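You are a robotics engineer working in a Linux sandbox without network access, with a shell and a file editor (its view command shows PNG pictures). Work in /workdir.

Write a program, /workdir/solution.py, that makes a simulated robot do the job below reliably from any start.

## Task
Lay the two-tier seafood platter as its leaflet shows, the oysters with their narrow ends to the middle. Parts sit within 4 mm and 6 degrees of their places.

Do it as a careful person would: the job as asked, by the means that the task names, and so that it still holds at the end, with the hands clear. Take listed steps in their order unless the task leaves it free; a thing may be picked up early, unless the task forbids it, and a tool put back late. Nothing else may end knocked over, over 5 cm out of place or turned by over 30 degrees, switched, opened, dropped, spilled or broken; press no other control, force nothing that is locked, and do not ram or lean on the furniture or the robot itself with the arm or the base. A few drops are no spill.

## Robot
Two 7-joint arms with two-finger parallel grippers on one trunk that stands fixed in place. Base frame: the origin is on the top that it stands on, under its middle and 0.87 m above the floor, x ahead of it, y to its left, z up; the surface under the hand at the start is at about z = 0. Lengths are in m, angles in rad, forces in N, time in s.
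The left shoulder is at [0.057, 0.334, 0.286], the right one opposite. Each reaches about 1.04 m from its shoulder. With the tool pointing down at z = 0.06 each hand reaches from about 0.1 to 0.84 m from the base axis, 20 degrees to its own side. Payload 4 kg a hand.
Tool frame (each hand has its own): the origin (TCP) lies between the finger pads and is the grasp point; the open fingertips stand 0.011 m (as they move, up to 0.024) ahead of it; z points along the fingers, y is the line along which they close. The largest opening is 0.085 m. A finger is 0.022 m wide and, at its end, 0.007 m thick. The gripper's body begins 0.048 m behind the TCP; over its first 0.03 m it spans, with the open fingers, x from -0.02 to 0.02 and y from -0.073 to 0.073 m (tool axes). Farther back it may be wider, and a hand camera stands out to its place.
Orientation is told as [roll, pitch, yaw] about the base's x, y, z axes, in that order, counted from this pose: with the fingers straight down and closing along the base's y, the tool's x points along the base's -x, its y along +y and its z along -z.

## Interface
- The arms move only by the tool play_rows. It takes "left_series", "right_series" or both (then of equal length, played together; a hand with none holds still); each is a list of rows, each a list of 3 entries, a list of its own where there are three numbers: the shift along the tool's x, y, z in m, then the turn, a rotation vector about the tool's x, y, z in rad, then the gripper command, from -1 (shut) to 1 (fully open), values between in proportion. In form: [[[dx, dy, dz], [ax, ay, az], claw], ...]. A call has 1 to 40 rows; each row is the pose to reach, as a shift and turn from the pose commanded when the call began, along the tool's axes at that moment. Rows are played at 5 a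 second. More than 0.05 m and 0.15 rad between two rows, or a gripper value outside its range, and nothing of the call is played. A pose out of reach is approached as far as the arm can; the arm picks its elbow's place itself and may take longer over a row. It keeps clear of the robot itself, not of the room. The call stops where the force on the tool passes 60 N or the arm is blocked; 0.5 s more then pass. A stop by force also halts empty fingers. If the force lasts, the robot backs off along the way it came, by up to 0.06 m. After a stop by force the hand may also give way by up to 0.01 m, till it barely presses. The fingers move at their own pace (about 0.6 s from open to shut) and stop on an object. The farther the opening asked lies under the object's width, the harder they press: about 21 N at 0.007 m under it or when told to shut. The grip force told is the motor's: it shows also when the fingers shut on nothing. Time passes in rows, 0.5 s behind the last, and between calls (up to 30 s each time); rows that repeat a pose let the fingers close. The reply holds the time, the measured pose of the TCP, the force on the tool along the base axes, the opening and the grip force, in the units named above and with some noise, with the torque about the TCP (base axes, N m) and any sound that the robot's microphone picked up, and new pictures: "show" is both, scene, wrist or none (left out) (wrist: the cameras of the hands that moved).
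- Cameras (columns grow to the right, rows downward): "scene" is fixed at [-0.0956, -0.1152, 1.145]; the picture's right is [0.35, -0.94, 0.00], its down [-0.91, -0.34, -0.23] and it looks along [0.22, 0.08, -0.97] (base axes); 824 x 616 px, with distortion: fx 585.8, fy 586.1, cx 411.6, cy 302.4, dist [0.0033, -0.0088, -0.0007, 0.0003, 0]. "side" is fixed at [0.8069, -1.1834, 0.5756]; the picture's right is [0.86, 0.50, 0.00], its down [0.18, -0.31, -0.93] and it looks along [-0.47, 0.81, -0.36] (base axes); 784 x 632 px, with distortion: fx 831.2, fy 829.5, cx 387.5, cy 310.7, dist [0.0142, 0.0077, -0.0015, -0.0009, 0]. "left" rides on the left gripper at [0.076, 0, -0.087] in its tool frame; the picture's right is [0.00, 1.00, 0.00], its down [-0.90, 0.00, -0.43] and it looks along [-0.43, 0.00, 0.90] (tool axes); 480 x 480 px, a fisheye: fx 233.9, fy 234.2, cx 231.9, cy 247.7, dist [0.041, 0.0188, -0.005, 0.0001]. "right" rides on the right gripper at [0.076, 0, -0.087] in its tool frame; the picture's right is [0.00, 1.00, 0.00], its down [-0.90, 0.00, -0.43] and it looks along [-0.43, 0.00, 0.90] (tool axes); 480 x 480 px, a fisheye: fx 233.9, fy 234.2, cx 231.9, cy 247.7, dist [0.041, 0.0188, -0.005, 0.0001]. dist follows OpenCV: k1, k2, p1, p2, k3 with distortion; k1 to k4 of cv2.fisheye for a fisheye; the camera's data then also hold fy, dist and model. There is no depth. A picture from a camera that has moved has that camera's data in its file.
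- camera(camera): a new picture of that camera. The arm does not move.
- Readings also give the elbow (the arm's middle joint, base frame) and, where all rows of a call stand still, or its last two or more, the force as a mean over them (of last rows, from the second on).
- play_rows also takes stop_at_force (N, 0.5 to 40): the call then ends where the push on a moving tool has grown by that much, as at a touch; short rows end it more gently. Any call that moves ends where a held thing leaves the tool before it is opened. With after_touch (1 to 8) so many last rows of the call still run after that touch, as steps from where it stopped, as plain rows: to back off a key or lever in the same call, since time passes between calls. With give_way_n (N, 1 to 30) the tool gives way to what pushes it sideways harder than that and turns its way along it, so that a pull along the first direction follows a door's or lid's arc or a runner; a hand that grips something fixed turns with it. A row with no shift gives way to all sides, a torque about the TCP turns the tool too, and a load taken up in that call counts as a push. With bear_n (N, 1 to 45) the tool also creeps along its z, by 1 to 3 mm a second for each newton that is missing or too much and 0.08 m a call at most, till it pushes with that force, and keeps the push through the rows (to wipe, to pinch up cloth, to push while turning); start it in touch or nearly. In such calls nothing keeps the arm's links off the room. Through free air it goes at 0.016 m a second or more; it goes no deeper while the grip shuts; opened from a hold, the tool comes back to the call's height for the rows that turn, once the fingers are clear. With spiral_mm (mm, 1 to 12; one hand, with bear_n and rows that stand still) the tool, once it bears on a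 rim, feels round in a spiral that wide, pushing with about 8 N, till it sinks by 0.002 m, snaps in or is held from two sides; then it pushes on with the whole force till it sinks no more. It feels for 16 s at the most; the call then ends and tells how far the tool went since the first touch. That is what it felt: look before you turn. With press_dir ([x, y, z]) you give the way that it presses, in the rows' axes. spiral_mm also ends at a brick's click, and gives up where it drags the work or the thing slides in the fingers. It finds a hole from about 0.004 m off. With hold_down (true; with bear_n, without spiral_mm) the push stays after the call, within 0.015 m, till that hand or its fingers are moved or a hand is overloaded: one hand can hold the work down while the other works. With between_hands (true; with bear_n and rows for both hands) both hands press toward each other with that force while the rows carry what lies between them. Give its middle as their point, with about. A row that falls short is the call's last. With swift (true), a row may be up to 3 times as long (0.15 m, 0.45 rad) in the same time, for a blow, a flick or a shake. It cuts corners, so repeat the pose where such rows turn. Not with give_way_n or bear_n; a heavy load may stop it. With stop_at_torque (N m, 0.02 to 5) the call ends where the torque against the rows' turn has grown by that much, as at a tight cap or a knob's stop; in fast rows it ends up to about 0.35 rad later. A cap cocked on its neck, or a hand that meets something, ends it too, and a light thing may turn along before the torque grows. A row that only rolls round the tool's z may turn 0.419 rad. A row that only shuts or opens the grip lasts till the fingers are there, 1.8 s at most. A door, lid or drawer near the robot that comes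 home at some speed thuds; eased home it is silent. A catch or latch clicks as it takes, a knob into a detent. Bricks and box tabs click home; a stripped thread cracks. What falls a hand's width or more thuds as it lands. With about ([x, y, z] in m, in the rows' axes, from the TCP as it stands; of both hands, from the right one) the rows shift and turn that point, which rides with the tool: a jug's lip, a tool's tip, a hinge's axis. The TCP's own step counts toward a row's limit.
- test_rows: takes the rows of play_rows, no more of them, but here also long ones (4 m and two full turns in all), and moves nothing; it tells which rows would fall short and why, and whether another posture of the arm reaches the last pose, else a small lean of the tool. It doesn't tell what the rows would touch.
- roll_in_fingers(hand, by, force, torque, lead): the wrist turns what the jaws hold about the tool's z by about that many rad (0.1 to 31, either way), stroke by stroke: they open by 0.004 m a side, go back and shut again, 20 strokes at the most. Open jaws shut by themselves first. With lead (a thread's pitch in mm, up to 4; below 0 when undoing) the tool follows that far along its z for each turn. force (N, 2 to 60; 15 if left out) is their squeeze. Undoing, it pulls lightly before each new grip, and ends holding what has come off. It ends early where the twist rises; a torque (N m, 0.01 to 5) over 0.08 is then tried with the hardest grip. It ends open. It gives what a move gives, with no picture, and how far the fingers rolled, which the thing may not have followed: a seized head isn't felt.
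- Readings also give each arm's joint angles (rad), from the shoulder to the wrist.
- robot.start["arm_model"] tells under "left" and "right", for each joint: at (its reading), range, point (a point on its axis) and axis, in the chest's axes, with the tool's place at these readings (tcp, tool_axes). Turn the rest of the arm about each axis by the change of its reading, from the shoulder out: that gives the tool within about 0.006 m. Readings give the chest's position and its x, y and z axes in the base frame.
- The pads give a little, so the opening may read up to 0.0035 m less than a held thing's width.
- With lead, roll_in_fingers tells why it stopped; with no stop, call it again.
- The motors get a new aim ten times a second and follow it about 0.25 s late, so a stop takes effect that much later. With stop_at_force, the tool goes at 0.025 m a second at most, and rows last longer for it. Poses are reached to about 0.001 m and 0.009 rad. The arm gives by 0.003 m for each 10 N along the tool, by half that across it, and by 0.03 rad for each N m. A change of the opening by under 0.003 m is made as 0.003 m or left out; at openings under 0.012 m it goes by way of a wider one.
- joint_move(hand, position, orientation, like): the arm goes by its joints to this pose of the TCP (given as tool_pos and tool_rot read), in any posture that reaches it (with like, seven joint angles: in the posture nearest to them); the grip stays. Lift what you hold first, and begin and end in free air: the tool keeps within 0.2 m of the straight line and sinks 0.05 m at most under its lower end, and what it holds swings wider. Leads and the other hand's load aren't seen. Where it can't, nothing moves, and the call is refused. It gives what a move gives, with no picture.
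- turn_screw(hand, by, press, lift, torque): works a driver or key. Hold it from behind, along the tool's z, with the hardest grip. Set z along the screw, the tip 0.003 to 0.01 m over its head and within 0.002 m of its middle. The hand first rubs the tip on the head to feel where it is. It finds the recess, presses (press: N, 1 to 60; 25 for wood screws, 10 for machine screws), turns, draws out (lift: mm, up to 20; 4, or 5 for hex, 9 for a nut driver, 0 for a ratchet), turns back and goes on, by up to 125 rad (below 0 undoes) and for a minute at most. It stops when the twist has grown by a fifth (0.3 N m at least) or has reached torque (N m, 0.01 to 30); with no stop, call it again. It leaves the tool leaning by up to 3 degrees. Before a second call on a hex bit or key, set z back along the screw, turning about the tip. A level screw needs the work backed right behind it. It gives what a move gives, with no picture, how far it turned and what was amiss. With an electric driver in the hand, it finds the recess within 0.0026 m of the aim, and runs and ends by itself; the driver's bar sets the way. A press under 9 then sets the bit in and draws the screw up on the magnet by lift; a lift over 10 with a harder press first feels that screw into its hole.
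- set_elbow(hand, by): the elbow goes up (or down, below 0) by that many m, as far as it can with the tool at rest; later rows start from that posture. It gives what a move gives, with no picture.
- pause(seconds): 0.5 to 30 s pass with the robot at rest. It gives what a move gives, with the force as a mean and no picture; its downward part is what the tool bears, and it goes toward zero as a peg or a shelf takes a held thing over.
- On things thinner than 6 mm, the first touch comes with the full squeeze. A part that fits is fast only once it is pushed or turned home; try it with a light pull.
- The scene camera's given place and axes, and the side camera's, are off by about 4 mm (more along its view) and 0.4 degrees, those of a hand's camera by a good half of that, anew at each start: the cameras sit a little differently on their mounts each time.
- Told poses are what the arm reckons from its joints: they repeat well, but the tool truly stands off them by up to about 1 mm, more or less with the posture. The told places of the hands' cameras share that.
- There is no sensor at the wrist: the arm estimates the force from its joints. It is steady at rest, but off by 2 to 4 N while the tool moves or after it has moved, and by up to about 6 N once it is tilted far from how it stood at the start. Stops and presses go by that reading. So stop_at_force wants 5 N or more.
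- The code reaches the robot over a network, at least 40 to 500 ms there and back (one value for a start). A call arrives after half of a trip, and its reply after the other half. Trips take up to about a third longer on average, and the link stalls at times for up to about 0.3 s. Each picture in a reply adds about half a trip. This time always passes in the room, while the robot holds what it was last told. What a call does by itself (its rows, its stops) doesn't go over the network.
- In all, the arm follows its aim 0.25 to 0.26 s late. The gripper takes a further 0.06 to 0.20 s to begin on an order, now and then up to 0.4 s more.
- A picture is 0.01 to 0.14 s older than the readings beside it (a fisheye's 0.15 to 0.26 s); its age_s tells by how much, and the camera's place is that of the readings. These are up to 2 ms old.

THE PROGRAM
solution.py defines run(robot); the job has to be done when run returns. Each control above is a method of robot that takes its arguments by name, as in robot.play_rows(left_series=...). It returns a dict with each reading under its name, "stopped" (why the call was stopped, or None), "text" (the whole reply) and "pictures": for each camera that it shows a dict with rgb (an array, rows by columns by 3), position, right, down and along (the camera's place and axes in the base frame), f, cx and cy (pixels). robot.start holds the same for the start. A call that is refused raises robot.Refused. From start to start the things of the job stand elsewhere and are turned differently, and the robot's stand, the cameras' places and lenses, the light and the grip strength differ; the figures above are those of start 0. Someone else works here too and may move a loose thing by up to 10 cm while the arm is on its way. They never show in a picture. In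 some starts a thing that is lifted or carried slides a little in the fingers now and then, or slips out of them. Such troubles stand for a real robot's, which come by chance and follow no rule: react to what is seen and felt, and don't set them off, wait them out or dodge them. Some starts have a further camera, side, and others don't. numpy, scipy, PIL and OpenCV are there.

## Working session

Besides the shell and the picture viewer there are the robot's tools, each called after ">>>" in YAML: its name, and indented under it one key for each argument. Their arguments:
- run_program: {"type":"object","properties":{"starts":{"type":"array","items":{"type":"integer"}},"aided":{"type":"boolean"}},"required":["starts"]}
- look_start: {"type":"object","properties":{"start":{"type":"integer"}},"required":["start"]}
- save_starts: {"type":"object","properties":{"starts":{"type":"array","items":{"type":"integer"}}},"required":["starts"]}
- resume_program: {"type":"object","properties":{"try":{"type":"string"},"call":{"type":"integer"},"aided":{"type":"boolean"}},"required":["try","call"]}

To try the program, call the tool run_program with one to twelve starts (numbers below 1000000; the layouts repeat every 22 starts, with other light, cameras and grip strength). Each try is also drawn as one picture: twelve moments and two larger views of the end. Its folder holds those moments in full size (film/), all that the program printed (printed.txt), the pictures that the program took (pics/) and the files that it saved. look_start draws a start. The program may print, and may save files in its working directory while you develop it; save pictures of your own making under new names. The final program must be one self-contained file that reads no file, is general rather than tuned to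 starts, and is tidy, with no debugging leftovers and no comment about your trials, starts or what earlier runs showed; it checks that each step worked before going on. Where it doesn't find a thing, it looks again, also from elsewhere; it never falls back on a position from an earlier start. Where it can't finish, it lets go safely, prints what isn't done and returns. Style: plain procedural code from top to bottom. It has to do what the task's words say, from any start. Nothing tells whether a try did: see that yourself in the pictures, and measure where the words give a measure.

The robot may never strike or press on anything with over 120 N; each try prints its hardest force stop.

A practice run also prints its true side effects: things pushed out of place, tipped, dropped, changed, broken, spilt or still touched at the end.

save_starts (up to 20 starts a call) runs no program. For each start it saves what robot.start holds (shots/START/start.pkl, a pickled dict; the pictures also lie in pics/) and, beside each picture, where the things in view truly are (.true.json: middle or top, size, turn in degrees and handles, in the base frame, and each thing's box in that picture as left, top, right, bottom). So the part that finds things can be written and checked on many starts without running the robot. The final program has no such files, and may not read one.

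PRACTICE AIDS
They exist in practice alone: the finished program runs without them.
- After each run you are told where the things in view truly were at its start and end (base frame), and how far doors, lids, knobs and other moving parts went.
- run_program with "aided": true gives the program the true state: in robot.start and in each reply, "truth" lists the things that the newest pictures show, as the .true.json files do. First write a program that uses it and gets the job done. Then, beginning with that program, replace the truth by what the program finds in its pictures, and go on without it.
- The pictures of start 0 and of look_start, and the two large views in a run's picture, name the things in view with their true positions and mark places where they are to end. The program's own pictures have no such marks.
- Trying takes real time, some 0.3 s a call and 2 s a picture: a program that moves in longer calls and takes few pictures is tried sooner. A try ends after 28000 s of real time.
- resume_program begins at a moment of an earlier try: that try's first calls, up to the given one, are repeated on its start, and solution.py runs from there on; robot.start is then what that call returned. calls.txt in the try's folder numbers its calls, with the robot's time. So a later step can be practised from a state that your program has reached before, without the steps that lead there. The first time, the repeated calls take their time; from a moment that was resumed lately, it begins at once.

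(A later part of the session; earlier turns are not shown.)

```bash
cd /workdir && cat src/f_main.py
```

```text
# ---------------------------------------------------------------- handling

def holding(job, plan):
    opening = job.now[plan.hand + "_opening"]
    pressing = job.now[plan.hand + "_gripper_force"] > 3
    return pressing and job.opening[plan.hand] + 0.0007 < opening < plan.hold.width + 0.008


def likeness(a, b):
    """How many of their two ends, the pick and the place, two plans have in common."""
    differences = np.abs([a.pick - b.pick, a.place - b.place])
    return (a.hand == b.hand) * np.all(differences < [0.03, 0.03, 0.03, 0.3, 0.15, 0.15], 1).sum()


def approach(job, part, holds):
    """Choose how to carry a part with one of the holds, and bring that hand above it."""
    hand = KINDS[part.kind].hand
    park(job, other(hand))
    plans = plan_move(job, part, holds, [hand])
    if not plans or plans[0].cost > 3.5:
        park(job, hand)
        plans = plan_move(job, part, holds, HANDS)
    for _ in range(6):
        if not plans:
            break
        plan = min(plans, key=lambda plan: plan.cost + sum(likeness(plan, failed) for failed in job.failed))
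        plans = [rest for rest in plans if likeness(rest, plan) < 2]
        job.failed.append(plan)
        try:
            swing_to(job, plan.hand, plan.joints)
        except Trouble:
            continue
        if in_reach(job, plan.hand, [stance_pose(plan.pick), *carry_poses(job, part, plan), stance_pose(plan.place)]):
            return plan
    return None


def take_hold(job, part, plan):
    """Come down on a part, looking twice on the way, and close the fingers on it."""
    hand, kind, planned = plan.hand, part.kind, part.pose
    spare = hand_room(job, plan.pick[None], min(plan.hold.width + 0.008, WIDE_OPEN), obstacles(job, part))[0]
    set_fingers(job, hand, plan.hold.width + np.clip(0.004 + spare, 0.007, 0.016))
    for last in (False, True):
        seen = part in notice(job, look(job, hand), part)
        if last and not seen:
            raise Trouble(f"the {kind} is no longer there")
        pick = carried_along(plan.pick, kind, planned, part.pose)
        room = hand_room(job, pick[None], job.opening[hand], obstacles(job, part))[0]
        if part.doubtful or abs(pick[3] - plan.pick[3]) > 0.15 or room <= 0:
            raise Trouble(f"things round the {kind} have moved")
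        way = [backed_off(stance_pose(pick), distance) for distance in ((0.035, 0) if last else (0.045,))]
        arrive(job, hand, way, 0.005, stop_at_force=10)
    plan.pick = pick
    for squeeze in plan.hold.squeezes:
        set_fingers(job, hand, squeeze)
        if job.now[hand + "_gripper_force"] > 6:
            break
    limits = flat_limits(kind, 0.005, min(turn_play(job, part), 0.1))
    pose, score = (part.pose, 1) if is_tumbled(part.pose) else fit([look(job, hand)], kind, part.pose, limits)
    if not holding(job, plan) or score < 0.3:
        raise Trouble(f"the grip on the {kind} is not good")
    part.pose = pose


def pose_in_hand(view, kind, held):
    """A held part's pose in the tool's frame; it counts as no more tilted unless the view clearly says so."""
    pose = view.tool @ held
    pads = view.tool @ make_pose([0, 0, 0.01])
    if kind in SEATED:
        steady, score = fit([view], kind, pose, [0.002, 0.002, 0.002, 0.04, 0.04, 0.07], pads, draws=1500)
    else:
        steady, score = locate(view, kind, pose, 0.008, 0.1)
    slid, gain = fit([view], kind, pose, [0.012, 0.003, 0.012, 0.08, 0.6, 0.2], pads, draws=8000)
    if gain > max(score + (0.08 if kind in SEATED else 0.15), 0.35):
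        return np.linalg.inv(view.tool) @ slid
    return np.linalg.inv(view.tool) @ steady if score > 0.3 else held


def lower(job, plan, stance):
    """Move a held part above a stance and lower it until it touches; return how far short that was."""
    hand = plan.hand
    short = max(tool_now(job, hand)[2, 3] - stance[2], 0.008)
    arrive(job, hand, [shifted(stance_pose(stance), short * UP)], 0.015)
    for attempt in range(4):
        if holding(job, plan):
            glide(job, hand, [shifted(stance_pose(stance), -0.012 * UP)], 0.003, stop_at_force=6)
        if not holding(job, plan):
            raise Trouble("the part has slipped out")
        before, short = short, tool_now(job, hand)[2, 3] - stance[2]
        if short < 0.005 or attempt and before - short < 0.002:
            break
    return short


def set_down(job, part, plan):
    """Aim the held part at its goal and lower it, and do so anew until it rests there."""
    hand, kind, goal = plan.hand, part.kind, plan.goal
    view = look(job, hand)
    if not view.anchored:
        check_platter(job, view)
    for aside in [0 * UP, *circle(0.003, 0, 6)] if kind in SEATED else [0 * UP] * 3:
        plan.held = pose_in_hand(view, kind, plan.held)
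        place = carried_along(plan.place, kind, stance_pose(plan.place) @ plan.held, shifted(goal, aside))
        short = lower(job, plan, place)
        if kind in SEATED and short < 0.005:
            return
        if kind not in SEATED:
            if short > 0.012:
                raise Trouble(f"something is in the way of the {kind}")
            view = look(job, hand)
            pose, score = locate(view, kind, goal, 0.01, 0.2)
            if score < SURE or apart(pose, goal) < 0.0017 and abs(turn_between(kind, pose, goal)) < 0.04:
                return
            plan.held = np.linalg.inv(view.tool) @ pose
        arrive(job, hand, [shifted(tool_now(job, hand), 0.012 * UP)], 0.01)
        view = look(job, hand)
    if kind in SEATED:
        raise Trouble(f"the {kind} does not go down into its seat")
    lower(job, plan, place)


def carry(job, part, plan):
    """Take the held part over to its goal; put it back if it cannot be set down there."""
    hand = plan.hand
    plan.held = np.linalg.inv(tool_now(job, hand)) @ part.pose
    way = carry_poses(job, part, plan)
    job.handled.add(part.kind)
    try:
        arrive(job, hand, way[:1], 0.015)
        if part.kind in SEATED:
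            plan.held = pose_in_hand(look(job, hand), part.kind, plan.held)
        arrive(job, hand, way[1:])
        if on_platter(job, plan.goal[:, 3]):
            set_down(job, part, plan)
        else:
            lower(job, plan, plan.place)
    except Trouble:
        if holding(job, plan):
            nearest = np.argmin([apart(pose, tool_now(job, hand)) for pose in way])
            glide(job, hand, way[nearest::-1])
            lower(job, plan, carried_along(plan.pick, part.kind, stance_pose(plan.pick) @ plan.held, part.pose))
        raise
    finally:
        pose = tool_now(job, hand) @ plan.held
        part.pose = make_pose(on_floor(job, part.kind, pose[:3, 3]), yaw_of(pose) * UP)


def move_part(job, part, plan):
    """Pick a part up, put it down at its goal and see where it has come to rest."""
    hand = plan.hand
    try:
        take_hold(job, part, plan)
        carry(job, part, plan)
    finally:
        part.doubtful = True
        if job.opening[hand] < plan.hold.width:
            set_fingers(job, hand, max(plan.hold.width, job.now[hand + "_opening"] - 0.004) + 0.01)
        clear = tool_now(job, hand) @ make_pose(-plan.hold.undercut * UP)
        glide(job, hand, [clear, backed_off(clear, 0.045)], 0.012)
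    pose, score = locate(look(job, hand), part.kind, part.pose, 0.008, turn_play(job, part))
    if score > (FAIR if part.kind in SEATED else SURE):
        part.pose, part.doubtful = pose, False


# ----------------------------------------------------------------- the job

def make_room(job, crowded):
    """Set a part that cannot be taken to its place upright on a free spot, or else one of its neighbours."""
    near = [part for part in job.parts if part.shifts < 7 and apart(part.pose, crowded.pose) < 0.2
            and (not part.place or part.kind in SKINS and apart(part.pose, crowded.pose) < 0.09)]
    for part in sorted(near, key=lambda part: apart(part.pose, crowded.pose) + 0.02 * part.shifts):
        spots = roomy_spots(job, part, crowded)
        if not spots:
            continue
        if part.kind in SKINS:
            holds = makeshift_holds(job, part, spots)
        elif part.kind == "stand" and is_tumbled(part.pose):
            holds = [leg_hold(part, spots)]
        else:
            holds = [proper_hold(part.kind, [make_pose(spot, yaw_of(part.pose) * UP) for spot in spots])]
        plan = approach(job, part, holds)
        if plan:
            part.place, part.shifts = None, part.shifts + 1
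            move_part(job, part, plan)
            part.doubtful = True
            return
    raise Trouble(f"the {crowded.kind} cannot be reached")


def make_sure(job, part):
    """Clear up any doubt about how a part lies."""
    if part.doubtful and not examine(job, part):
        job.parts.remove(part)
        raise Trouble(f"the {part.kind} is not where it was")


def places_for(job, part, places):
    """Those of the places to which a part can go straight away."""
    fitting = [place for place in places if place[0] == part.kind and not is_tumbled(part.pose)]
    fitting = [place for place in fitting if apart(goal_pose(job, place), part.pose) < 0.02] or fitting
    room = 0.05 if part.kind == "urchin" else 0.058
    return [place for place in fitting if all(known.place or apart(known.pose, goal_pose(job, place)) > room
                                              for known in job.parts if known is not part)]


def is_near_enough(job, part, place):
    """Whether a part lies well within what the task allows; the margin shrinks with each try at that place."""
    return misplacement(job, part, place) < min(0.5 + 0.1 * job.tries.count(place), 0.75)


def strays(job):
    return sorted(filter(is_astray, job.parts), key=lambda part: -middle_of(part)[2])


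def parts_due(job, places):
    """The parts to take up next: those that lie astray, or else those that belong in the places."""
    due = [part for part in job.parts if not part.place and part.kind in [place[0] for place in places]]
    due.sort(key=lambda part: apart(part.pose, make_pose(job.arms[KINDS[part.kind].hand].shoulder)))
    return strays(job) or due


def lay_one(job, places):
    """Lay one part in one of the free places of a step, or make room for that."""
    for part in parts_due(job, places):
        fitting = places_for(job, part, places)
        if any(is_near_enough(job, part, place) for place in fitting):
            break
        goals = [goal_pose(job, place) for place in fitting]
        plan = goals and approach(job, part, [proper_hold(part.kind, goals)])
        if plan:
            move_part(job, part, plan)
            make_sure(job, part)
            break
    else:
        return make_room(job, parts_due(job, places)[0])
    place = min(fitting, key=lambda place: apart(goal_pose(job, place), part.pose))
    part.doubtful = not is_near_enough(job, part, place)
    job.tries.append(place)
    if part.doubtful:
        raise Trouble(f"the {part.kind} is not in its place yet")
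    part.place = place
    job.failed.clear()


def free_places(job):
    """The places that are still empty, step by step."""
    steps = [[place for place in step if place not in [part.place for part in job.parts]] for step in LEAFLET]
    return [step for step in steps if step]


def find_parts(job):
    """Search the whole counter for the parts that are missing, and more closely for one that has fallen."""
    for _ in range(3):
        if survey(job, views_of_counter(job)):
            return
        for _, post in lookouts(job):
            for part in [Part(kind, post) for kind in job.handled if missing(job, kind)]:
                if examine(job, part):
                    job.parts.append(part)
    if not all_found(job):
        raise Trouble("not found: " + ", ".join(kind for kind in KINDS if missing(job, kind)))


def lay_platter(job):
    """Go through the leaflet, with a look at the whole platter after each step and after any trouble."""
    measure_platter(job)
    checked, troubles = True, 0
    for _ in range(150):
        steps = free_places(job)
        doubtful = [part for part in job.parts if part.doubtful]
        if not (all_found(job) or doubtful or strays(job)):
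            find_parts(job)
            continue
        try:
            if not checked:
                inspect(job)
                checked = True
            elif doubtful:
                make_sure(job, doubtful[0])
            elif not steps:
                return
            elif not all_found(job) or troubles % 4 == 3:
                # A stray may hide a missing part, and a part that keeps failing may go better from elsewhere.
                make_room(job, parts_due(job, steps[0])[0])
                troubles = 0
            else:
                lay_one(job, steps[0])
                checked, troubles = len(free_places(job)) == len(steps), 0
        except Trouble as trouble:
            checked, troubles = False, troubles + 1
            if troubles > 12:
                raise
            print(f"Trying again: {trouble}")
    raise Trouble("too many attempts")


def run(robot):
    job = SimpleNamespace(robot=robot, now=robot.start, platter=make_pose([0.36, 0, 0]), parts=[],
                          handled=set(), failed=[], tries=[], rounds=0,
                          arms={hand: read_arm(robot.start, hand) for hand in HANDS},
                          opening=dict.fromkeys(HANDS, WIDE_OPEN), drift=dict.fromkeys(HANDS, np.zeros(3)))
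    job.mount = {hand: np.linalg.inv(tool_now(job, hand)) @ camera_pose(robot.start["pictures"][hand])
                 for hand in HANDS}
    try:
        lay_platter(job)
    except Trouble as trouble:
        print(f"Stopping: {trouble}")
    for hand in HANDS:
        try:
            park(job, hand)
        except Trouble as trouble:
            print(f"The {hand} hand stays where it is: {trouble}")
    left = [place[0] for step in free_places(job) for place in step]
    print("Not laid: " + ", ".join(left) if left else "The platter is laid.")
```

```bash
cd /workdir && cat dev/ed.py dev/inject.py dev/trace.py; cat tmp/t9.py tmp/t12.py tmp/t13.py tmp/t11.py; cat dev/all.py dev/tl.py
```

```text
def sub(f,a,b):
    s=open(f).read(); assert s.count(a)==1,(f,a,s.count(a)); open(f,'w').write(s.replace(a,b))
def cut(f,a,b,new):
    s=open(f).read(); i=s.index(a); j=s.index(b,i) if b else len(s); open(f,'w').write(s[:i]+new+s[j:])


# ---- development: drop parts on purpose
_MOCK='W' in globals(); _RNG=np.random.default_rng(); _DROP=[None]; _N=[0]
_W=np.array([0.5]*4+[1.5]*6+[2.2,1.5]+[1]*3,float)
_WHEN=set(_RNG.choice(15,4,replace=False,p=_W/_W.sum()).tolist())
_carry,_glide=carry,glide
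def carry(job,part,plan):
    _DROP[0]=None; n=sum(bool(q.place) for q in job.parts)
    if job.robot.start.get('truth',_MOCK) and n in _WHEN and on_platter(job,plan.goal[:,3]): _WHEN.remove(n); _DROP[0]=(part,plan)
    return _carry(job,part,plan)
def glide(job,hand,way,step=0.03,**o):
    if job.now['t']>2300 and job.robot.start.get('truth'): print('TIME'); raise SystemExit(0)
    if not _DROP[0] or len(way)<5: return _glide(job,hand,way,step,**o)
    part,plan=_DROP[0]; _DROP[0]=None
    origin=tool_now(job,hand); poses=eased([origin,*way],step)[:40]; k=min(int(_RNG.integers(2,7)),len(poses)-3)
    rows=as_rows(job,hand,origin,poses[:k+3]); how='k%d'%k
    for r in rows[k:]: r[2]=min(1,r[2]+0.35)
    job.now=job.robot.play_rows(**{hand+'_series':rows})
    at=tool_now(job,hand)
    job.now=job.robot.pause(seconds=1); job.now['stopped']='dropped on purpose'; _LAST.append((part,at,hand,how))
    return job.now['stopped']
_LAST=[]; _move_part=move_part
def move_part(job,part,plan):
    try: return _move_part(job,part,plan)
    finally:
        if _LAST:
            _,at,hand,how=_LAST.pop(); park(job,hand); take_picture(job,'scene'); T=list(_T[0] or []); take_picture(job,hand); T+=_T[0] or []
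            known=[middle_of(q) for q in job.parts if q is not part and q.kind==part.kind]
            T=[t for t in T if part.kind in t['name'] and all(np.linalg.norm(t['centre']-c)>0.012 for c in known)]
            t=min(T,key=lambda t:np.linalg.norm(t['centre'][:2]-at[:2,3]),default=None)
            print('DROP',how,part.kind,f'z{at[2,3]:.2f}',t and f"went {np.linalg.norm(t['centre'][:2]-at[:2,3])*1000:.0f} r{np.linalg.norm(t['centre'][:2]-job.platter[:2,3])*1000:.0f} z{t['centre'][2]} tilt {t['tilt']}")


# ---- development tracing
import pickle, sys, builtins, traceback, time
_LOG=[]; _OUT=open('out.txt','w'); _J=[None]
np.set_printoptions(precision=3,suppress=True,linewidth=200)
def _p(*a): builtins.print('%6.1f'%(_J[0].now['t'] if _J[0] else 0),*a,file=_OUT,flush=True)
def print(*a,**k): _p('PRINT',*a); 'on purpose' in str(a[0]) or builtins.print('%.0f'%_J[0].now['t'],*[str(x).replace('Trying again: ','')[:90] for x in a])
def _s(P): return f"({P[0,3]*1000:.1f},{P[1,3]*1000:.1f},{P[2,3]*1000:.1f} y{np.degrees(yaw_of(P)):.1f} t{np.degrees(tilt_of(P)):.1f})"
def _wrap(name,show):
    f=globals()[name]
    def g(*a,**k):
        if hasattr(a[0],'robot'): _J[0]=a[0]
        r=f(*a,**k)
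        try: t=show(r,*a)
        except Exception as e: t='TRACEBUG '+repr(e)
        if t: _p(name,t)
        return r
    globals()[name]=g
def _pic(r,job,cam,p):
    p=dict(p); p['rgb']=cv2.imencode('.png',p['rgb'])[1]
    tag=[f.name for f in traceback.extract_stack() if f.name not in('g','_pic','look','look_down','take_picture','views_round','<genexpr>','views_of_counter','<listcomp>','<lambda>')][-1]
    p.update(cam=cam,tag=tag,pose=r.pose,platter=job.platter,parts=[(q.kind,q.pose,q.place) for q in job.parts],read={k:v for k,v in job.now.items() if k not in('pictures','text','truth','arm_model')},truth=_T[0])
    _LOG.append(p); return f'#{len(_LOG)-1} {cam} {tag}'
_wrap('view_of',_pic)
_wrap('calibrate',lambda r,job,h:f'{h} {_s(job.platter)} mount {job.mount[h][:3,3]*1000}')
_F=[]
_wrap('locate',lambda r,v,k,P,sh,tu:_F.append(f"{'*' if tu<1 else ''}{k}:{r[1]:.2f}{_s(r[0])}") if r[1]>0.45 or tu<1 else None)
_wrap('locate_leaning',lambda r,vs,part,*a:_F.append(f"~{len(vs)}{part.kind}:{r[1]:.2f}{_s(r[0])}") if r[1]>0.55 or len(vs)>1 else None)
_wrap('locate_tumbled',lambda r,job,part,*vs:f'{part.kind}:{r[1]:.2f}{_s(r[0])} {_true(job,Part(part.kind,r[0]))}')
_wrap('locate_by_top',lambda r,job,part,vs:f'{len(vs)} {part.kind}:{r[1]:.2f}{_s(r[0])}')
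def _flush(*a):
    t=' '.join(_F); _F.clear(); return t or '-'
_wrap('notice',_flush); _wrap('inspect',_flush); _wrap('move_part',_flush); _wrap('set_down',_flush)
_wrap('examine',lambda r,job,part:f'{r} {part.kind} {_s(part.pose)} {_true(job,part)} | '+' '.join(_flush().split(') ')[::-1]))
_wrap('look',lambda r,job,h:job.drift[h].any() and f'drift {job.drift[h][:2]*1000}')
_wrap('make_room',lambda r,job,part:part.kind)
_T=[None]
def _true(job,part):
    if not _T[0]: return ''
    t=min((t for t in _T[0] if part.kind in t['name']),key=lambda t:np.linalg.norm(t['centre'][:2]-part.pose[:2,3]),default=None)
    c=part.pose[:3]@[0,0,KINDS[part.kind].height/2,1]
    return t and f"TRUE d{np.round((c-t['centre'])*1000)} y{t['yaw']} t{t['tilt']}"
def take_picture(job,camera):
    r=job.robot.camera(camera=camera); _T[0]=r.get('truth'); return view_of(job,camera,r['pictures'][camera])
_wrap('approach',lambda r,job,part,*a:f'{part.kind} {_s(part.pose)} '+(f'{r.hand} pick {r.pick} place {r.place} cost {r.cost:.1f} w{r.hold.width*1000:.0f} gt{np.degrees(tilt_of(r.goal)):.0f}' if r else 'NONE'))
def in_reach(job,hand,way):
    t=job.robot.test_rows(**{hand+'_series':as_rows(job,hand,tool_now(job,hand),way)})['text']
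    if 'would fall short' in t: _p('OUT OF REACH',joints_now(job,hand),t[:500].replace('\n',' '))
    return 'would fall short' not in t
_wrap('holding',lambda r,job,p:(not r or abs(job.now[p.hand+'_opening']-p.hold.width)>0.0015) and f"{r} {job.now[p.hand+'_opening']} {job.now[p.hand+'_gripper_force']}")
_wrap('pose_in_hand',lambda r,v,k,held:f"shift {np.round((r[:3,3]-held[:3,3])*1000,1)} turn {np.round(np.degrees(Rotation.from_matrix(r[:3,:3]@held[:3,:3].T).as_rotvec()),1)} score {agreement(v,k,(v.tool@r)[None])}")
_wrap('lower',lambda r,job,p,*a:f"{r*1000:.1f} {job.now[p.hand+'_wrist_force']}")
_wrap('misplacement',lambda r,job,part,place:r<5 and (r>0.45 or (part in job.parts and not part.place)) and f"{r:.2f} {place} {_s(part.pose)}")
_wrap('spot_platter',lambda r,vs:r[1] and f'{r[1]:.2f} {(r[0]-_J[0].platter)[:2,3]*1000} {np.degrees(wrap(twist_between(_J[0].platter,r[0]),np.pi)):.2f}')
_wrap('take_hold',lambda r,job,part,p:f"{part.kind} {job.opening[p.hand]*1000:.1f} {job.now[p.hand+'_opening']} {job.now[p.hand+'_gripper_force']} {_true(job,part)}")
_wrap('glide',lambda r,*a:r and 'as much as' not in r and r)
_run=run
def run(robot):
    t0=time.process_time()
    try: _run(robot)
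    except Exception as e: _p(traceback.format_exc()); builtins.print('CRASH',repr(e)); raise SystemExit(1)
    finally: _p('cpu',time.process_time()-t0); pickle.dump(_LOG,open('log.pkl','wb'))
exec(open('/workdir/tmp/pl.py').read().split("if __name__")[0])
D=list(pickle.load(open(f'tmp/{sys.argv[1]}.pkl','rb')).items()); R={}
_lt=locate_tumbled
def locate_tumbled(*a):
    r=_lt(*a); S.append('T%.2f'%r[1]); return r
_lb=locate_by_top
def locate_by_top(*a):
    r=_lb(*a); S.append('top%d:%.2f'%(len(a[2]),r[1])); return r
for i in map(int,sys.argv[2:]):
    if i>=len(D): break
    k,sel=D[i]; S=[]
    views=[dv(p) for p in sel]; h=KINDS[k[1]].height/2; t0=time.time(); p=sel[0]
    job=mkjob(int(k[0].split('start')[1])%22); job.platter=p['platter']; job.parts=[Part(*x) for x in p['parts']]; job.handled={k[1]}
    job.parts=[q for q in job.parts if not(q.kind==k[1] and np.linalg.norm(middle_of(q)-k[2])<0.02)]
    if not missing(job,k[1]):
        tr=[t['centre'] for p in sel for t in p['truth']] if p['truth'] else [[.327,.475,0.014]]
        c=[q for q in job.parts if q.kind==k[1] and not q.place and KDTree(tr).query(middle_of(q))[0]>0.006 and np.linalg.norm(q.pose[:2,3]-k[2][:2])<0.25]
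        if c: job.parts.remove(min(c,key=lambda q:np.linalg.norm(q.pose[:2,3]-k[2][:2])))
    part=Part(k[1],make_pose(on_floor(job,k[1],np.array(k[2])+[0.043,-0.036,0]))); job.parts.append(part)
    views_round=lambda *a:views
    ok=examine(job,part); P=part.pose; t1=time.time()
    pickle.dump((k,job.platter,[(q.kind,q.pose,q.place) for q in job.parts],ok),open(f'tmp/case_{sys.argv[1]}_{i}.pkl','wb'))
    print(i,k[1],'true',k[3],k[4],ok,*S,'fit %.0f %.0f'%(np.degrees(tilt_of(P)),np.degrees(yaw_of(P))),((P[:3]@[0,0,h,1]-k[2])*1000).round(),'%.0fs'%(t1-t0),flush=True)
exec(open('/workdir/tmp/pl.py').read().split("if __name__")[0])
for i in sys.argv[2:]:
    try: k,pl,parts,ok=pickle.load(open(f'tmp/case_{sys.argv[1]}_{i}.pkl','rb'))
    except OSError: continue
    if not ok: continue
    job=mkjob(int(k[0].split('start')[1])%22); job.platter=pl; job.parts=[Part(*x) for x in parts]; part=job.parts[-1]; t0=time.time()
    spots=roomy_spots(job,part,part); goals=[make_pose(s,yaw_of(part.pose)*UP) for s in spots]
    holds=makeshift_holds(job,part,spots) if part.kind in SKINS else [leg_hold(part,spots)]; plans=plan_move(job,part,holds,HANDS)
    print(i,k[1:4],np.array(spots)[:,:2].round(2).tolist(),'NONE' if not plans else (lambda q:f'{q.hand} w{q.hold.width*1000:.0f} hc{q.hold.cost:.1f} p{np.degrees(q.pick[4]):.0f}/{np.degrees(q.pick[5]):.0f}>{np.degrees(q.place[4]):.0f} tilt{np.degrees(tilt_of(q.goal)):.0f} cost {q.cost:.1f}')(plans[0]),'%.0fs'%(time.time()-t0),flush=True)
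exec(open('/workdir/tmp/pl.py').read().split("if __name__")[0])
DS={n:list(pickle.load(open(f'tmp/{n}.pkl','rb')).items()) for n in('odd','odd6','odd7')}
def feats(views,kind,P):
    global tumbled_marks
    old=tumbled_marks; out={}
    for name,f,sc in [(f+str(sc),f,sc) for f in('shell','grain','level') for sc in(0.7,1.35)]+[(f,f,1) for f in('edge','warm','light','red')]:
        def tumbled_marks(kind,eyes):
            m=KINDS[kind].height/2*UP; return [(f,1,m+sc*outline(body_points(kind)-m,eyes-m))]
        out[name]=np.mean([agreement(v,kind,P[None],tumbled=True) for v in views])
    tumbled_marks=old
    return ' '.join(f'{v:5.2f}' for v in out.values())
print('shell in out, grain in out, level in out, edge warm light red')
for a in sys.argv[1:]:
    n,i=a.split(':'); k,sel=DS[n][int(i)]; views=[dv(p) for p in sel]; kind=k[1]; h=KINDS[kind].height/2; p=sel[0]
    P,s=best_of(fit(views,kind,C@make_pose([0,0,-h]),[0.005]*3+[0.9]*3,C,600,tumbled=True) for C in [make_pose(k[2],R.as_rotvec()) for R in Rotation.random(14,random_state=1)])
    print(f'{a:8s}',kind,'TRUE  %.2f'%s,feats(views,kind,P),'tilt',k[3],'%.0f'%np.degrees(tilt_of(P)))
    job=mkjob(int(k[0].split('start')[1])%22); job.platter=p['platter']; job.parts=[Part(*x) for x in p['parts']]+[Part(kind,P)]
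    part=Part(kind,make_pose((np.array(k[2])+job.middle)/2)); Q,s=locate_tumbled(job,part,views,[part.pose])
    print(f'{a:8s}',kind,'false %.2f'%s,feats(views,kind,Q),((middle_of(Part(kind,Q))-k[2])*1000).round(),flush=True)
exec(open('/workdir/tmp/pl.py').read().split("if __name__")[0])
import re
d=sys.argv[1]; a,b=map(float,sys.argv[2:4]); L=raw(d); grp=[]
for line in open(f'runs/{d}/out.txt'):
    m=re.search(r'view_of #(\d+) \w+ (\w+)',line)
    if m: grp=grp+[int(m[1])] if m[2]=='examine' else []
    m=re.search(r'([\d.]+) examine False (\w+) \(([-\d.]+),([-\d.]+)',line)
    if ' examine ' in line and not m and 'view_of' not in line: grp=[]
    if m and grp:
        sel=[L[n] for n in grp]; grp=[]
        if not a<float(m[1])<b: continue
        views=[dv(p) for p in sel]; p=sel[0]
        job=mkjob(int(d.split('start')[1])%22); job.platter=p['platter']; job.parts=[Part(*x) for x in p['parts']]; out=[]
        for kind in sys.argv[4:]:
            part=Part(kind,make_pose([float(m[3])/1000,float(m[4])/1000,0]))
            P,s=locate_tumbled(job,part,views,[part.pose]); out.append(f'{kind} {s:.2f}'+(str(((middle_of(Part(kind,P))-job.middle)*1000).round()) if s>0.38 else ''))
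        print(d,m[1],len(views),*out,flush=True)
import sys,glob
for f in sorted(glob.glob('/workdir/src/*.py'))+['/workdir/dev/tl.py']: exec(compile(open(f).read(),f,'exec'))
import pickle, json, glob, time
NAMES={'lemon half':'lemon','sauce pot':'pot','oyster':'oyster','ring stand':'stand','ice dish':'dish','sea urchin':'urchin','ice platter':'platter'}
def true_pose(t):
    yaw=np.radians(t['yaw']+(90 if t['name']=='ice platter' else 0))
    return make_pose([t['centre'][0],t['centre'][1],t['foot_top_z'][0] if t['tilt']<1 else t['centre'][2]-t['size'][2]/2],yaw*UP)
def load_start(i):
    s=pickle.load(open(f'/workdir/shots/{i}/start.pkl','rb')); T={}
    for f in glob.glob(f'/workdir/shots/{i}/pics/*.true.json'):
        for t in json.load(open(f))['things']: T[(t['name'],tuple(t['centre']))]=t
    return s,list(T.values())
np.set_printoptions(precision=3,suppress=True,linewidth=200)
def load_log(d):
    L=pickle.load(open(f'/workdir/runs/{d}/log.pkl','rb'))
    for p in L: p['rgb']=cv2.imdecode(p['rgb'],1)
    return L
def truth_near(p,kind=None,near=None):
    kind=kind or p['kind']; near=p['near'] if near is None else near
    t=min((t for t in p['truth'] if NAMES[t['name']]==kind),key=lambda t:np.linalg.norm(true_pose(t)[:3,3]-near[:3,3]))
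    return true_pose(t)
def patch(view,pose,z,hx,hy,res,img=None):
    a=-np.arange(-hx,hx,res)-res/2; b=-np.arange(-hy,hy,res)-res/2
    X=np.stack(np.broadcast_arrays(a[:,None],b[None,:],z),-1)
    uv=project(view,X@pose[:3,:3].T+pose[:3,3]).astype(np.float32)
    return cv2.remap(view.rgb if img is None else img,uv,None,cv2.INTER_CUBIC)
def sheet(ims,n,name='a'):
    ims=[np.clip(i,0,255).astype(np.uint8) for i in ims]
    ims=[np.dstack([i]*3) if i.ndim==2 else i for i in ims]
    ims+=[ims[0]*0]*(-len(ims)%n)
    cv2.imwrite(f'/workdir/tmp/{name}.png',np.vstack([np.hstack(ims[k:k+n]) for k in range(0,len(ims),n)])[:,:,::-1])
RUNS=['007_start0','007_start9','008_start5','008_start10','008_start11','008_start18']

def vw(p,corr=None):
    if p['cam'] in HANDS:
        return make_view(p,np.eye(4) if corr is None else corr[p['cam']],tool_now(SimpleNamespace(now=p['read']),p['cam']),p['read'][p['cam']+'_opening'])
    return make_view(p,np.eye(4))
def err(P,T,folds=1):
    return np.r_[(P[:3,3]-T[:3,3])*1000,np.degrees(wrap(yaw_of(P)-yaw_of(T),2*np.pi/folds)),np.degrees(tilt_of(P))]
_C={}
def cv(d,p):
    """calibrated view, moved so that the platter is where the truth says"""
    if not _C: _C.update(pickle.load(open('/workdir/tmp/corr.pkl','rb')))
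    v=vw(p,_C[d][0])
    if p['cam'] in HANDS:
        P=_C[d][1]; mean=(P['left'][:3,3]+P['right'][:3,3])/2*[1,1,0]
        v.pose=shifted(v.pose,mean-P[p['cam']][:3,3])
    return v
def overlay(v,kind,P,scale=2,im=None,col=(255,0,0)):
    if im is None: im=cv2.resize((255*(v.rgb/255)**0.8).astype(np.uint8),None,fx=scale,fy=scale,interpolation=cv2.INTER_CUBIC)
    eyes=transform(np.linalg.inv(P[None]),v.pose[None,:3,3])
    for f,w,line in marks(kind,eyes):
        if v.features[f].ndim==3:
            px=project(v,transform(P[None],line))[0]; px=(px[1:]+px[:-1])/2
            for q,ww in zip(px,np.broadcast_to(w,(1,len(px)))[0]):
                if ww: cv2.circle(im,tuple(((q+.5)*scale-.5).round().astype(int).tolist()),1,col,-1)
    return im
def tcentre(p,kind,near):
    t=min((t for t in p['truth'] if NAMES[t['name']]==kind),key=lambda t:np.linalg.norm(true_pose(t)[:3,3]-near[:3,3]))
    return t

def tool(p): return tool_now(SimpleNamespace(now=p['read'],drift=dict.fromkeys(HANDS,np.zeros(3))),p['cam'])
def lv(p):
    if p['cam'] in HANDS: return make_view(p,p['pose'],tool(p),p['read'][p['cam']+'_opening'])
    return make_view(p,p['pose'])
def crop(v,point,half=60,size=320,im=None):
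    u=project(v,np.array(point,float))
    s=size/(2*half)
    M=np.array([[s,0,size/2-s*u[0]],[0,s,size/2-s*u[1]]])
    return cv2.warpAffine(v.rgb if im is None else im,M,(size,size),flags=cv2.INTER_CUBIC),M
def draw(im,M,v,kind,P,col=(255,0,0)):
    eyes=transform(np.linalg.inv(P[None]),v.pose[None,:3,3])
    for f,w,line in marks(kind,eyes):
        if v.features[f].ndim==3:
            px=project(v,transform(P[None],line))[0]; px=(px[1:]+px[:-1])/2
            for q,ww in zip(px,np.broadcast_to(w,(1,len(px)))[0]):
                if ww: cv2.circle(im,tuple((M@np.r_[q,1]).round().astype(int).tolist()),1,col,-1)
    return im
def label(im,t):
    cv2.putText(im,t,(3,14),0,0.45,(0,255,0),1); return im
def raw(d): return pickle.load(open(f'/workdir/runs/{d}/log.pkl','rb'))
def dv(p):
    p=dict(p); p['rgb']=cv2.imdecode(p['rgb'],1); return lv(p)
def in_sight(view,pose,s): return slant(view,pose)<s and sample(view.free, project(view, pose[None, :3, 3]))[0] > 0
def relook(p,platter=None):
    """the logged picture through the present look()"""
    q=dict(p); q['rgb']=cv2.imdecode(p['rgb'],1); h=p['cam']
    job=SimpleNamespace(now=p['read'],drift=dict.fromkeys(HANDS,np.zeros(3)),platter=p['platter'],parts=[Part(*x) for x in p['parts']],handled=set(),robot=SimpleNamespace(camera=lambda camera:{'pictures':{h:q}}),mount={h:np.linalg.inv(tool(p))@p['pose']})
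    return job,look(job,h)
```

```bash
cd /workdir && cat dev/mock.py dev/end.py dev/chk.py; ls runs
```

```text
"""logic test: kinematic robot and truth-based scores"""
exec(open('/workdir/dev/all.py').read())
import traceback
class Refused(Exception): pass
W=SimpleNamespace()
def keypts(kind):
    if kind=='socket': return np.zeros((1,3)),1
    if kind=='platter': return np.array([[0,0,SOCKET_Z],[0.048,0,SOCKET_Z]]),2
    s=KINDS[kind]
    pts=[[0,0,s.height],[0,0,s.height-0.012]]
    if s.folds!=ROUND: pts.append([s.radius*0.6,0,s.height])
    return np.array(pts),(1 if s.folds==ROUND else s.folds)
def agreement(view,kind,poses,count=None,tumbled=False):
    pts,folds=keypts(kind)
    if tumbled and kind in SKINS: pts=np.vstack([[0,0,KINDS[kind].height/2]]*2+[pts])
    if count: pts=pts[:1]
    if kind=='socket': T=[W.platter@make_pose(s) for s in SOCKETS] if not any(p.kind=='dish' and apart(p.pose,W.platter)<0.05 for p in W.parts) else []
    elif kind=='platter': T=[W.platter]
    else: T=[p.pose for p in W.parts if p.kind==kind and (tumbled or tilt_of(p.pose)<0.9)]
    best=np.zeros(len(poses)); px=project(view,transform(poses,pts))
    for t in T:
        u=project(view,transform(t,pts))[0]
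        if not(0<u[0]<view.free.shape[1]-1 and 0<u[1]<view.free.shape[0]-1) or not view.free[int(u[1]),int(u[0])]: continue
        sc=np.linalg.norm(t[:3,3]-view.pose[:3,3])/view.focal[0]
        for f in range(1 if count else folds):
            d=np.linalg.norm(px-project(view,transform(t@make_pose(turn=2*np.pi*f/folds*UP),pts)),axis=-1).mean(-1)*sc
            best=np.maximum(best,0.9/(1+d/0.004)*(d<0.012))
    return best
def make_view(picture,pose,tool=None,opening=0):
    view = SimpleNamespace(pose=pose, tool=tool, rgb=picture["rgb"],
                           fisheye=picture["model"] == "fisheye", dist=[float(k) for k in picture["dist"]],
                           focal=[float(picture["f"]), float(picture["fy"])], centre=[float(picture["cx"]), float(picture["cy"])])
    view.free = np.ones(view.rgb.shape[:2],np.float32) if tool is None else free_pixels(view, opening)
    return view
def floor_of(p):
    d=apart(p.pose,W.platter)
    on=lambda k:any(q.kind==k and q is not p and apart(q.pose,W.platter)<0.02 for q in W.parts)
    if d<0.065 and on('dish'): return 0.124
    if d<0.03 and p.kind=='dish' and on('stand'): return 0.106
    return 0.016 if d<0.16 else KINDS[p.kind].start_z
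def settle(p,upright):
    if upright: p.pose=make_pose(middle_of(p),yaw_of(p.pose)*UP)
    p.pose=shifted(p.pose,(floor_of(p)-transform(p.pose,body_points(p.kind))[:,2].min())*UP)
class Robot:
    Refused=Refused
    def __init__(s,i,events):
        st,T=load_start(i); s.start=st; s.arms={h:read_arm(st,h) for h in HANDS}; s.t=0; s.calls=0; s.pics=0; s.events=events
        s.j={h:np.array(st[h+'_joint angles']) for h in HANDS}; s.op=dict.fromkeys(HANDS,0.085); s.held={}
        s.P={h:stance_pose(np.r_[st[h+'_tool_pos'],st[h+'_tool_rot'][::-1]]) for h in HANDS}
        W.parts=[Part(NAMES[t['name']],true_pose(t)) for t in T if t['name']!='ice platter']
        P=[true_pose(t) for t in T if t['name']=='ice platter'][0]; W.platter=make_pose(P[:3,3],wrap(yaw_of(P),np.pi)*UP)
    def reply(s,stopped=None):
        s.calls+=1; r={'t':s.t,'stopped':stopped,'text':'','pictures':{}}
        for h in HANDS:
            st=as_stance(s.P[h]); r.update({h+'_tool_pos':list(st[:3]),h+'_tool_rot':list(st[3:][::-1]),h+'_joint angles':list(s.j[h]),h+'_opening':s.op[h],h+'_gripper_force':10 if h in s.held else 0,h+'_wrist_force':[0,0,0]})
        s.events(s); return r
    def goto(s,h,P):
        s.P[h]=P
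        if h in s.held: s.held[h][0].pose=P@s.held[h][1]
        j=SimpleNamespace(platter=W.platter,parts=W.parts)
        mine=s.held.get(h,[None])[0] or min(W.parts,key=lambda p:np.linalg.norm(transform(p.pose,body_points(p.kind))-P[:3,3],axis=1).min())
        if P[2,3]<0.25 and hand_room(j,as_stance(P)[None],s.op[h],obstacles(j,mine))[0]<=0 and s.t>getattr(s,'lastc',-9)+8: s.lastc=s.t; print('%.0f'%s.t,'!! COLLISION',h,as_stance(P))
    def play_rows(s,left_series=None,right_series=None,stop_at_force=None):
        h='left' if left_series else 'right'; rows=left_series or right_series; O=s.P[h]; assert len(rows)<=40; stop=None; last=np.eye(4)
        for sh,tu,claw in rows:
            R=make_pose(sh,tu); a,b=difference(last,R); last=R
            assert np.linalg.norm(a)<=0.05 and np.linalg.norm(b)<=0.15,(a,b)
            P=O@R; s.t+=0.2
            j,e=follow(s.arms[h],s.j[h][None],P[None],4); s.j[h]=j[0]; s.goto(h,P)
            if h in s.held:
                p=s.held[h][0]; under=floor_of(p)-transform(p.pose,body_points(p.kind))[:,2].min()
                if under>0.001:
                    s.goto(h,shifted(P,under*UP)); stop='as much as'
                    if not stop_at_force: print('!! RAMMED',p.kind,under)
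                    break
        want=(claw+1)/2*0.085; s.t+=0.7
        if h in s.held and want>s.op[h]:
            p=s.held.pop(h)[0]; settle(p,tilt_of(p.pose)<1.2)
        if h not in s.held:
            for p in W.parts:
                loc=transform(np.linalg.inv(s.P[h])@p.pose,body_points(p.kind)); w=KINDS[p.kind].width
                if p.kind in SKINS: w=np.ptp(loc[:,1])-0.001
                inside=np.any(np.all(abs(loc-[0,0,0.008])<[0.012,s.op[h]/2,0.022],1))
                if inside and want<w<=s.op[h]+1e-4: s.held[h]=(p,np.linalg.inv(s.P[h])@p.pose); want=w; break
            s.op[h]=want
        return s.reply(stop)
    def pause(s,seconds): return s.reply()
    def test_rows(s,**k): s.calls+=1; return {'text':''}
    def joint_move(s,hand,position,orientation,like):
        s.j[hand]=np.array(like); s.t+=3; s.goto(hand,stance_pose(np.r_[position,orientation[::-1]])); return s.reply()
    def camera(s,camera):
        s.pics+=1; r=s.reply(); r['pictures']={camera:s.start['pictures'][camera]}; return r
def events_for(seed,drops,moves,plat=0):
    rng=np.random.default_rng(seed)
    def ev(s):
        for h,(p,_) in list(s.held.items()):
            if p.kind not in SEATED and tilt_of(p.pose)<0.1 and p.pose[2,3]>floor_of(p)+0.01 and rng.random()<drops:
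                del s.held[h]; s.op[h]-=0.02
                p.pose=make_pose([*(p.pose[:2,3]+rng.normal(0,0.004,2)),floor_of(p)],(yaw_of(p.pose)+rng.normal(0,0.2))*UP)
                t=rng.choice([0,0,0.4,0.8,1.3,np.pi]); p.pose=p.pose@make_pose(turn=[t,0,0]); settle(p,0); print('%.0f'%s.t,'** drop',p.kind,p.pose[:3,3],t)
        if rng.random()<moves:
            c=[p for p in W.parts if apart(p.pose,W.platter)>0.17 and p not in [x[0] for x in s.held.values()]]
            for _ in range(30 if c else 0):
                p=c[rng.integers(len(c))]; Q=shifted(p.pose,polar(rng.uniform(.03,.1),rng.uniform(0,7),0))@make_pose(turn=rng.normal(0,0.3)*UP)
                j=SimpleNamespace(platter=W.platter,parts=W.parts)
                if apart(Q,W.platter)>0.17 and Q[0,3]>0.1 and (Q[0,3]<W.platter[0,3]+0.15 or abs(Q[1,3]-W.platter[1,3])>0.26) and all(apart(Q,q.pose)>0.05 for q in W.parts if q is not p) and KDTree(obstacles(j,p)[:,:2]).query(transform(Q,body_points(p.kind))[:,:2])[0].min()>0.008 and min(np.linalg.norm(s.P[h][:3,3]-x[:3,3]) for h in HANDS for x in(Q,p.pose))>0.09+KINDS[p.kind].radius:
                    p.pose=Q; print('%.0f'%s.t,'** move',p.kind,Q[:3,3]); break
    return ev
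def trial(i,ev):
    r=Robot(i,ev); t0=time.time()
    try: run(r)
    except Exception: traceback.print_exc()
    j=SimpleNamespace(platter=W.platter)
    worst=max(min(misplacement(j,p,pl) for p in W.parts if p.kind==pl[0]) for st in LEAFLET for pl in st)
    print(f'== start {i} worst {worst:.2f} calls {r.calls} pics {r.pics} t {r.t:.0f} cpu {time.time()-t0:.0f}',flush=True)
if __name__=='__main__':
    import os
    for x in os.environ.get('TRACE','').split(): os.chdir('/workdir/tmp'); exec(open(f'/workdir/dev/{x}.py').read())
    d,m=float(sys.argv[1]),float(sys.argv[2])
    for i in map(int,sys.argv[3:]): trial(i%22,events_for(i,d,m))
exec(open('/workdir/dev/chk.py').read().split("if __name__")[0])
ORDER='platter stand dish pot oyster oyster oyster lemon pot oyster oyster oyster lemon urchin urchin urchin'.split()
Z=dict(platter=17,lemon=30,pot=32,oyster=26,stand=66,dish=123,urchin=138)
for line in sys.stdin:
    if not line.strip(): continue
    name,rest=line.split(':'); T=[]
    for k,e in zip(ORDER,rest.split(';'),strict=True):
        v=[float(x) for x in e.split()]+[0]; T.append((k,v[0]/1e3,v[1]/1e3,Z[k]/1e3,v[2]))
    print(name,judge(T))
exec(open('/workdir/dev/all.py').read())
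def judge(T):
    """T: list of (kind,x,y,z,yaw[,tilt])"""
    p=[t for t in T if t[0]=='platter'][0]; job=SimpleNamespace(platter=make_pose([p[1],p[2],0],wrap(np.radians(p[4]+90),np.pi)*UP)); out=[]
    Z=dict(lemon=.030,pot=.032,oyster=.026,stand=.066,dish=.123,urchin=.138); wd=wt=0
    for pl in sum(LEAFLET,[]):
        g=goal_pose(job,pl); t=min((t for t in T if t[0]==pl[0]),key=lambda t:np.hypot(t[1]-g[0,3],t[2]-g[1,3]))
        d=np.linalg.norm([t[1]-g[0,3],t[2]-g[1,3],t[3]-Z[pl[0]]])*1000; a=abs(np.degrees(turn_between(pl[0],make_pose(turn=np.radians(t[4])*UP),g)))
        if len(t)>5: a=max(a,t[5])
        out.append(f'{pl[0][0]}{d:.1f}'+(f'/{a:.0f}' if a>0.5 else '')); wd=max(wd,d); wt=max(wt,a)
    return f"{'OK ' if wd<=4 and wt<=6 else 'BAD'} worst {wd:.1f} mm {wt:.1f} deg | "+' '.join(out)
if __name__=='__main__':
  for d in sys.argv[1:]:
    L=raw(d); seen={}
    for p in L[-2:]:
        for t in p['truth']: seen[(t['name'],tuple(np.round(t['centre'],2)))]=t
    print(d,judge([(NAMES[t['name']],*t['centre'],t['yaw'],t['tilt']) for t in seen.values()]))
003_start10
004_start9
005_start11
006_start11
006_start18
007_start0
007_start9
008_start10
008_start11
008_start18
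008_start5
009_start0
009_start1
009_start3
010_start1
010_start11
010_start12
010_start13
010_start14
010_start15
010_start16
010_start2
010_start4
010_start6
010_start7
010_start8
011_start11
011_start2
011_start3
011_start4
012_start11
012_start2
012_start3
012_start4
013_start14
013_start17
013_start5
013_start7
014_start19
014_start20
014_start21
014_start28
014_start30
014_start34
014_start35
014_start37
015_start100
015_start101
015_start102
015_start103
015_start104
015_start105
015_start106
015_start107
015_start108
015_start109
016_start110
016_start111
016_start112
016_start113
016_start114
016_start115
016_start116
016_start117
016_start118
016_start119
016_start120
016_start121
```

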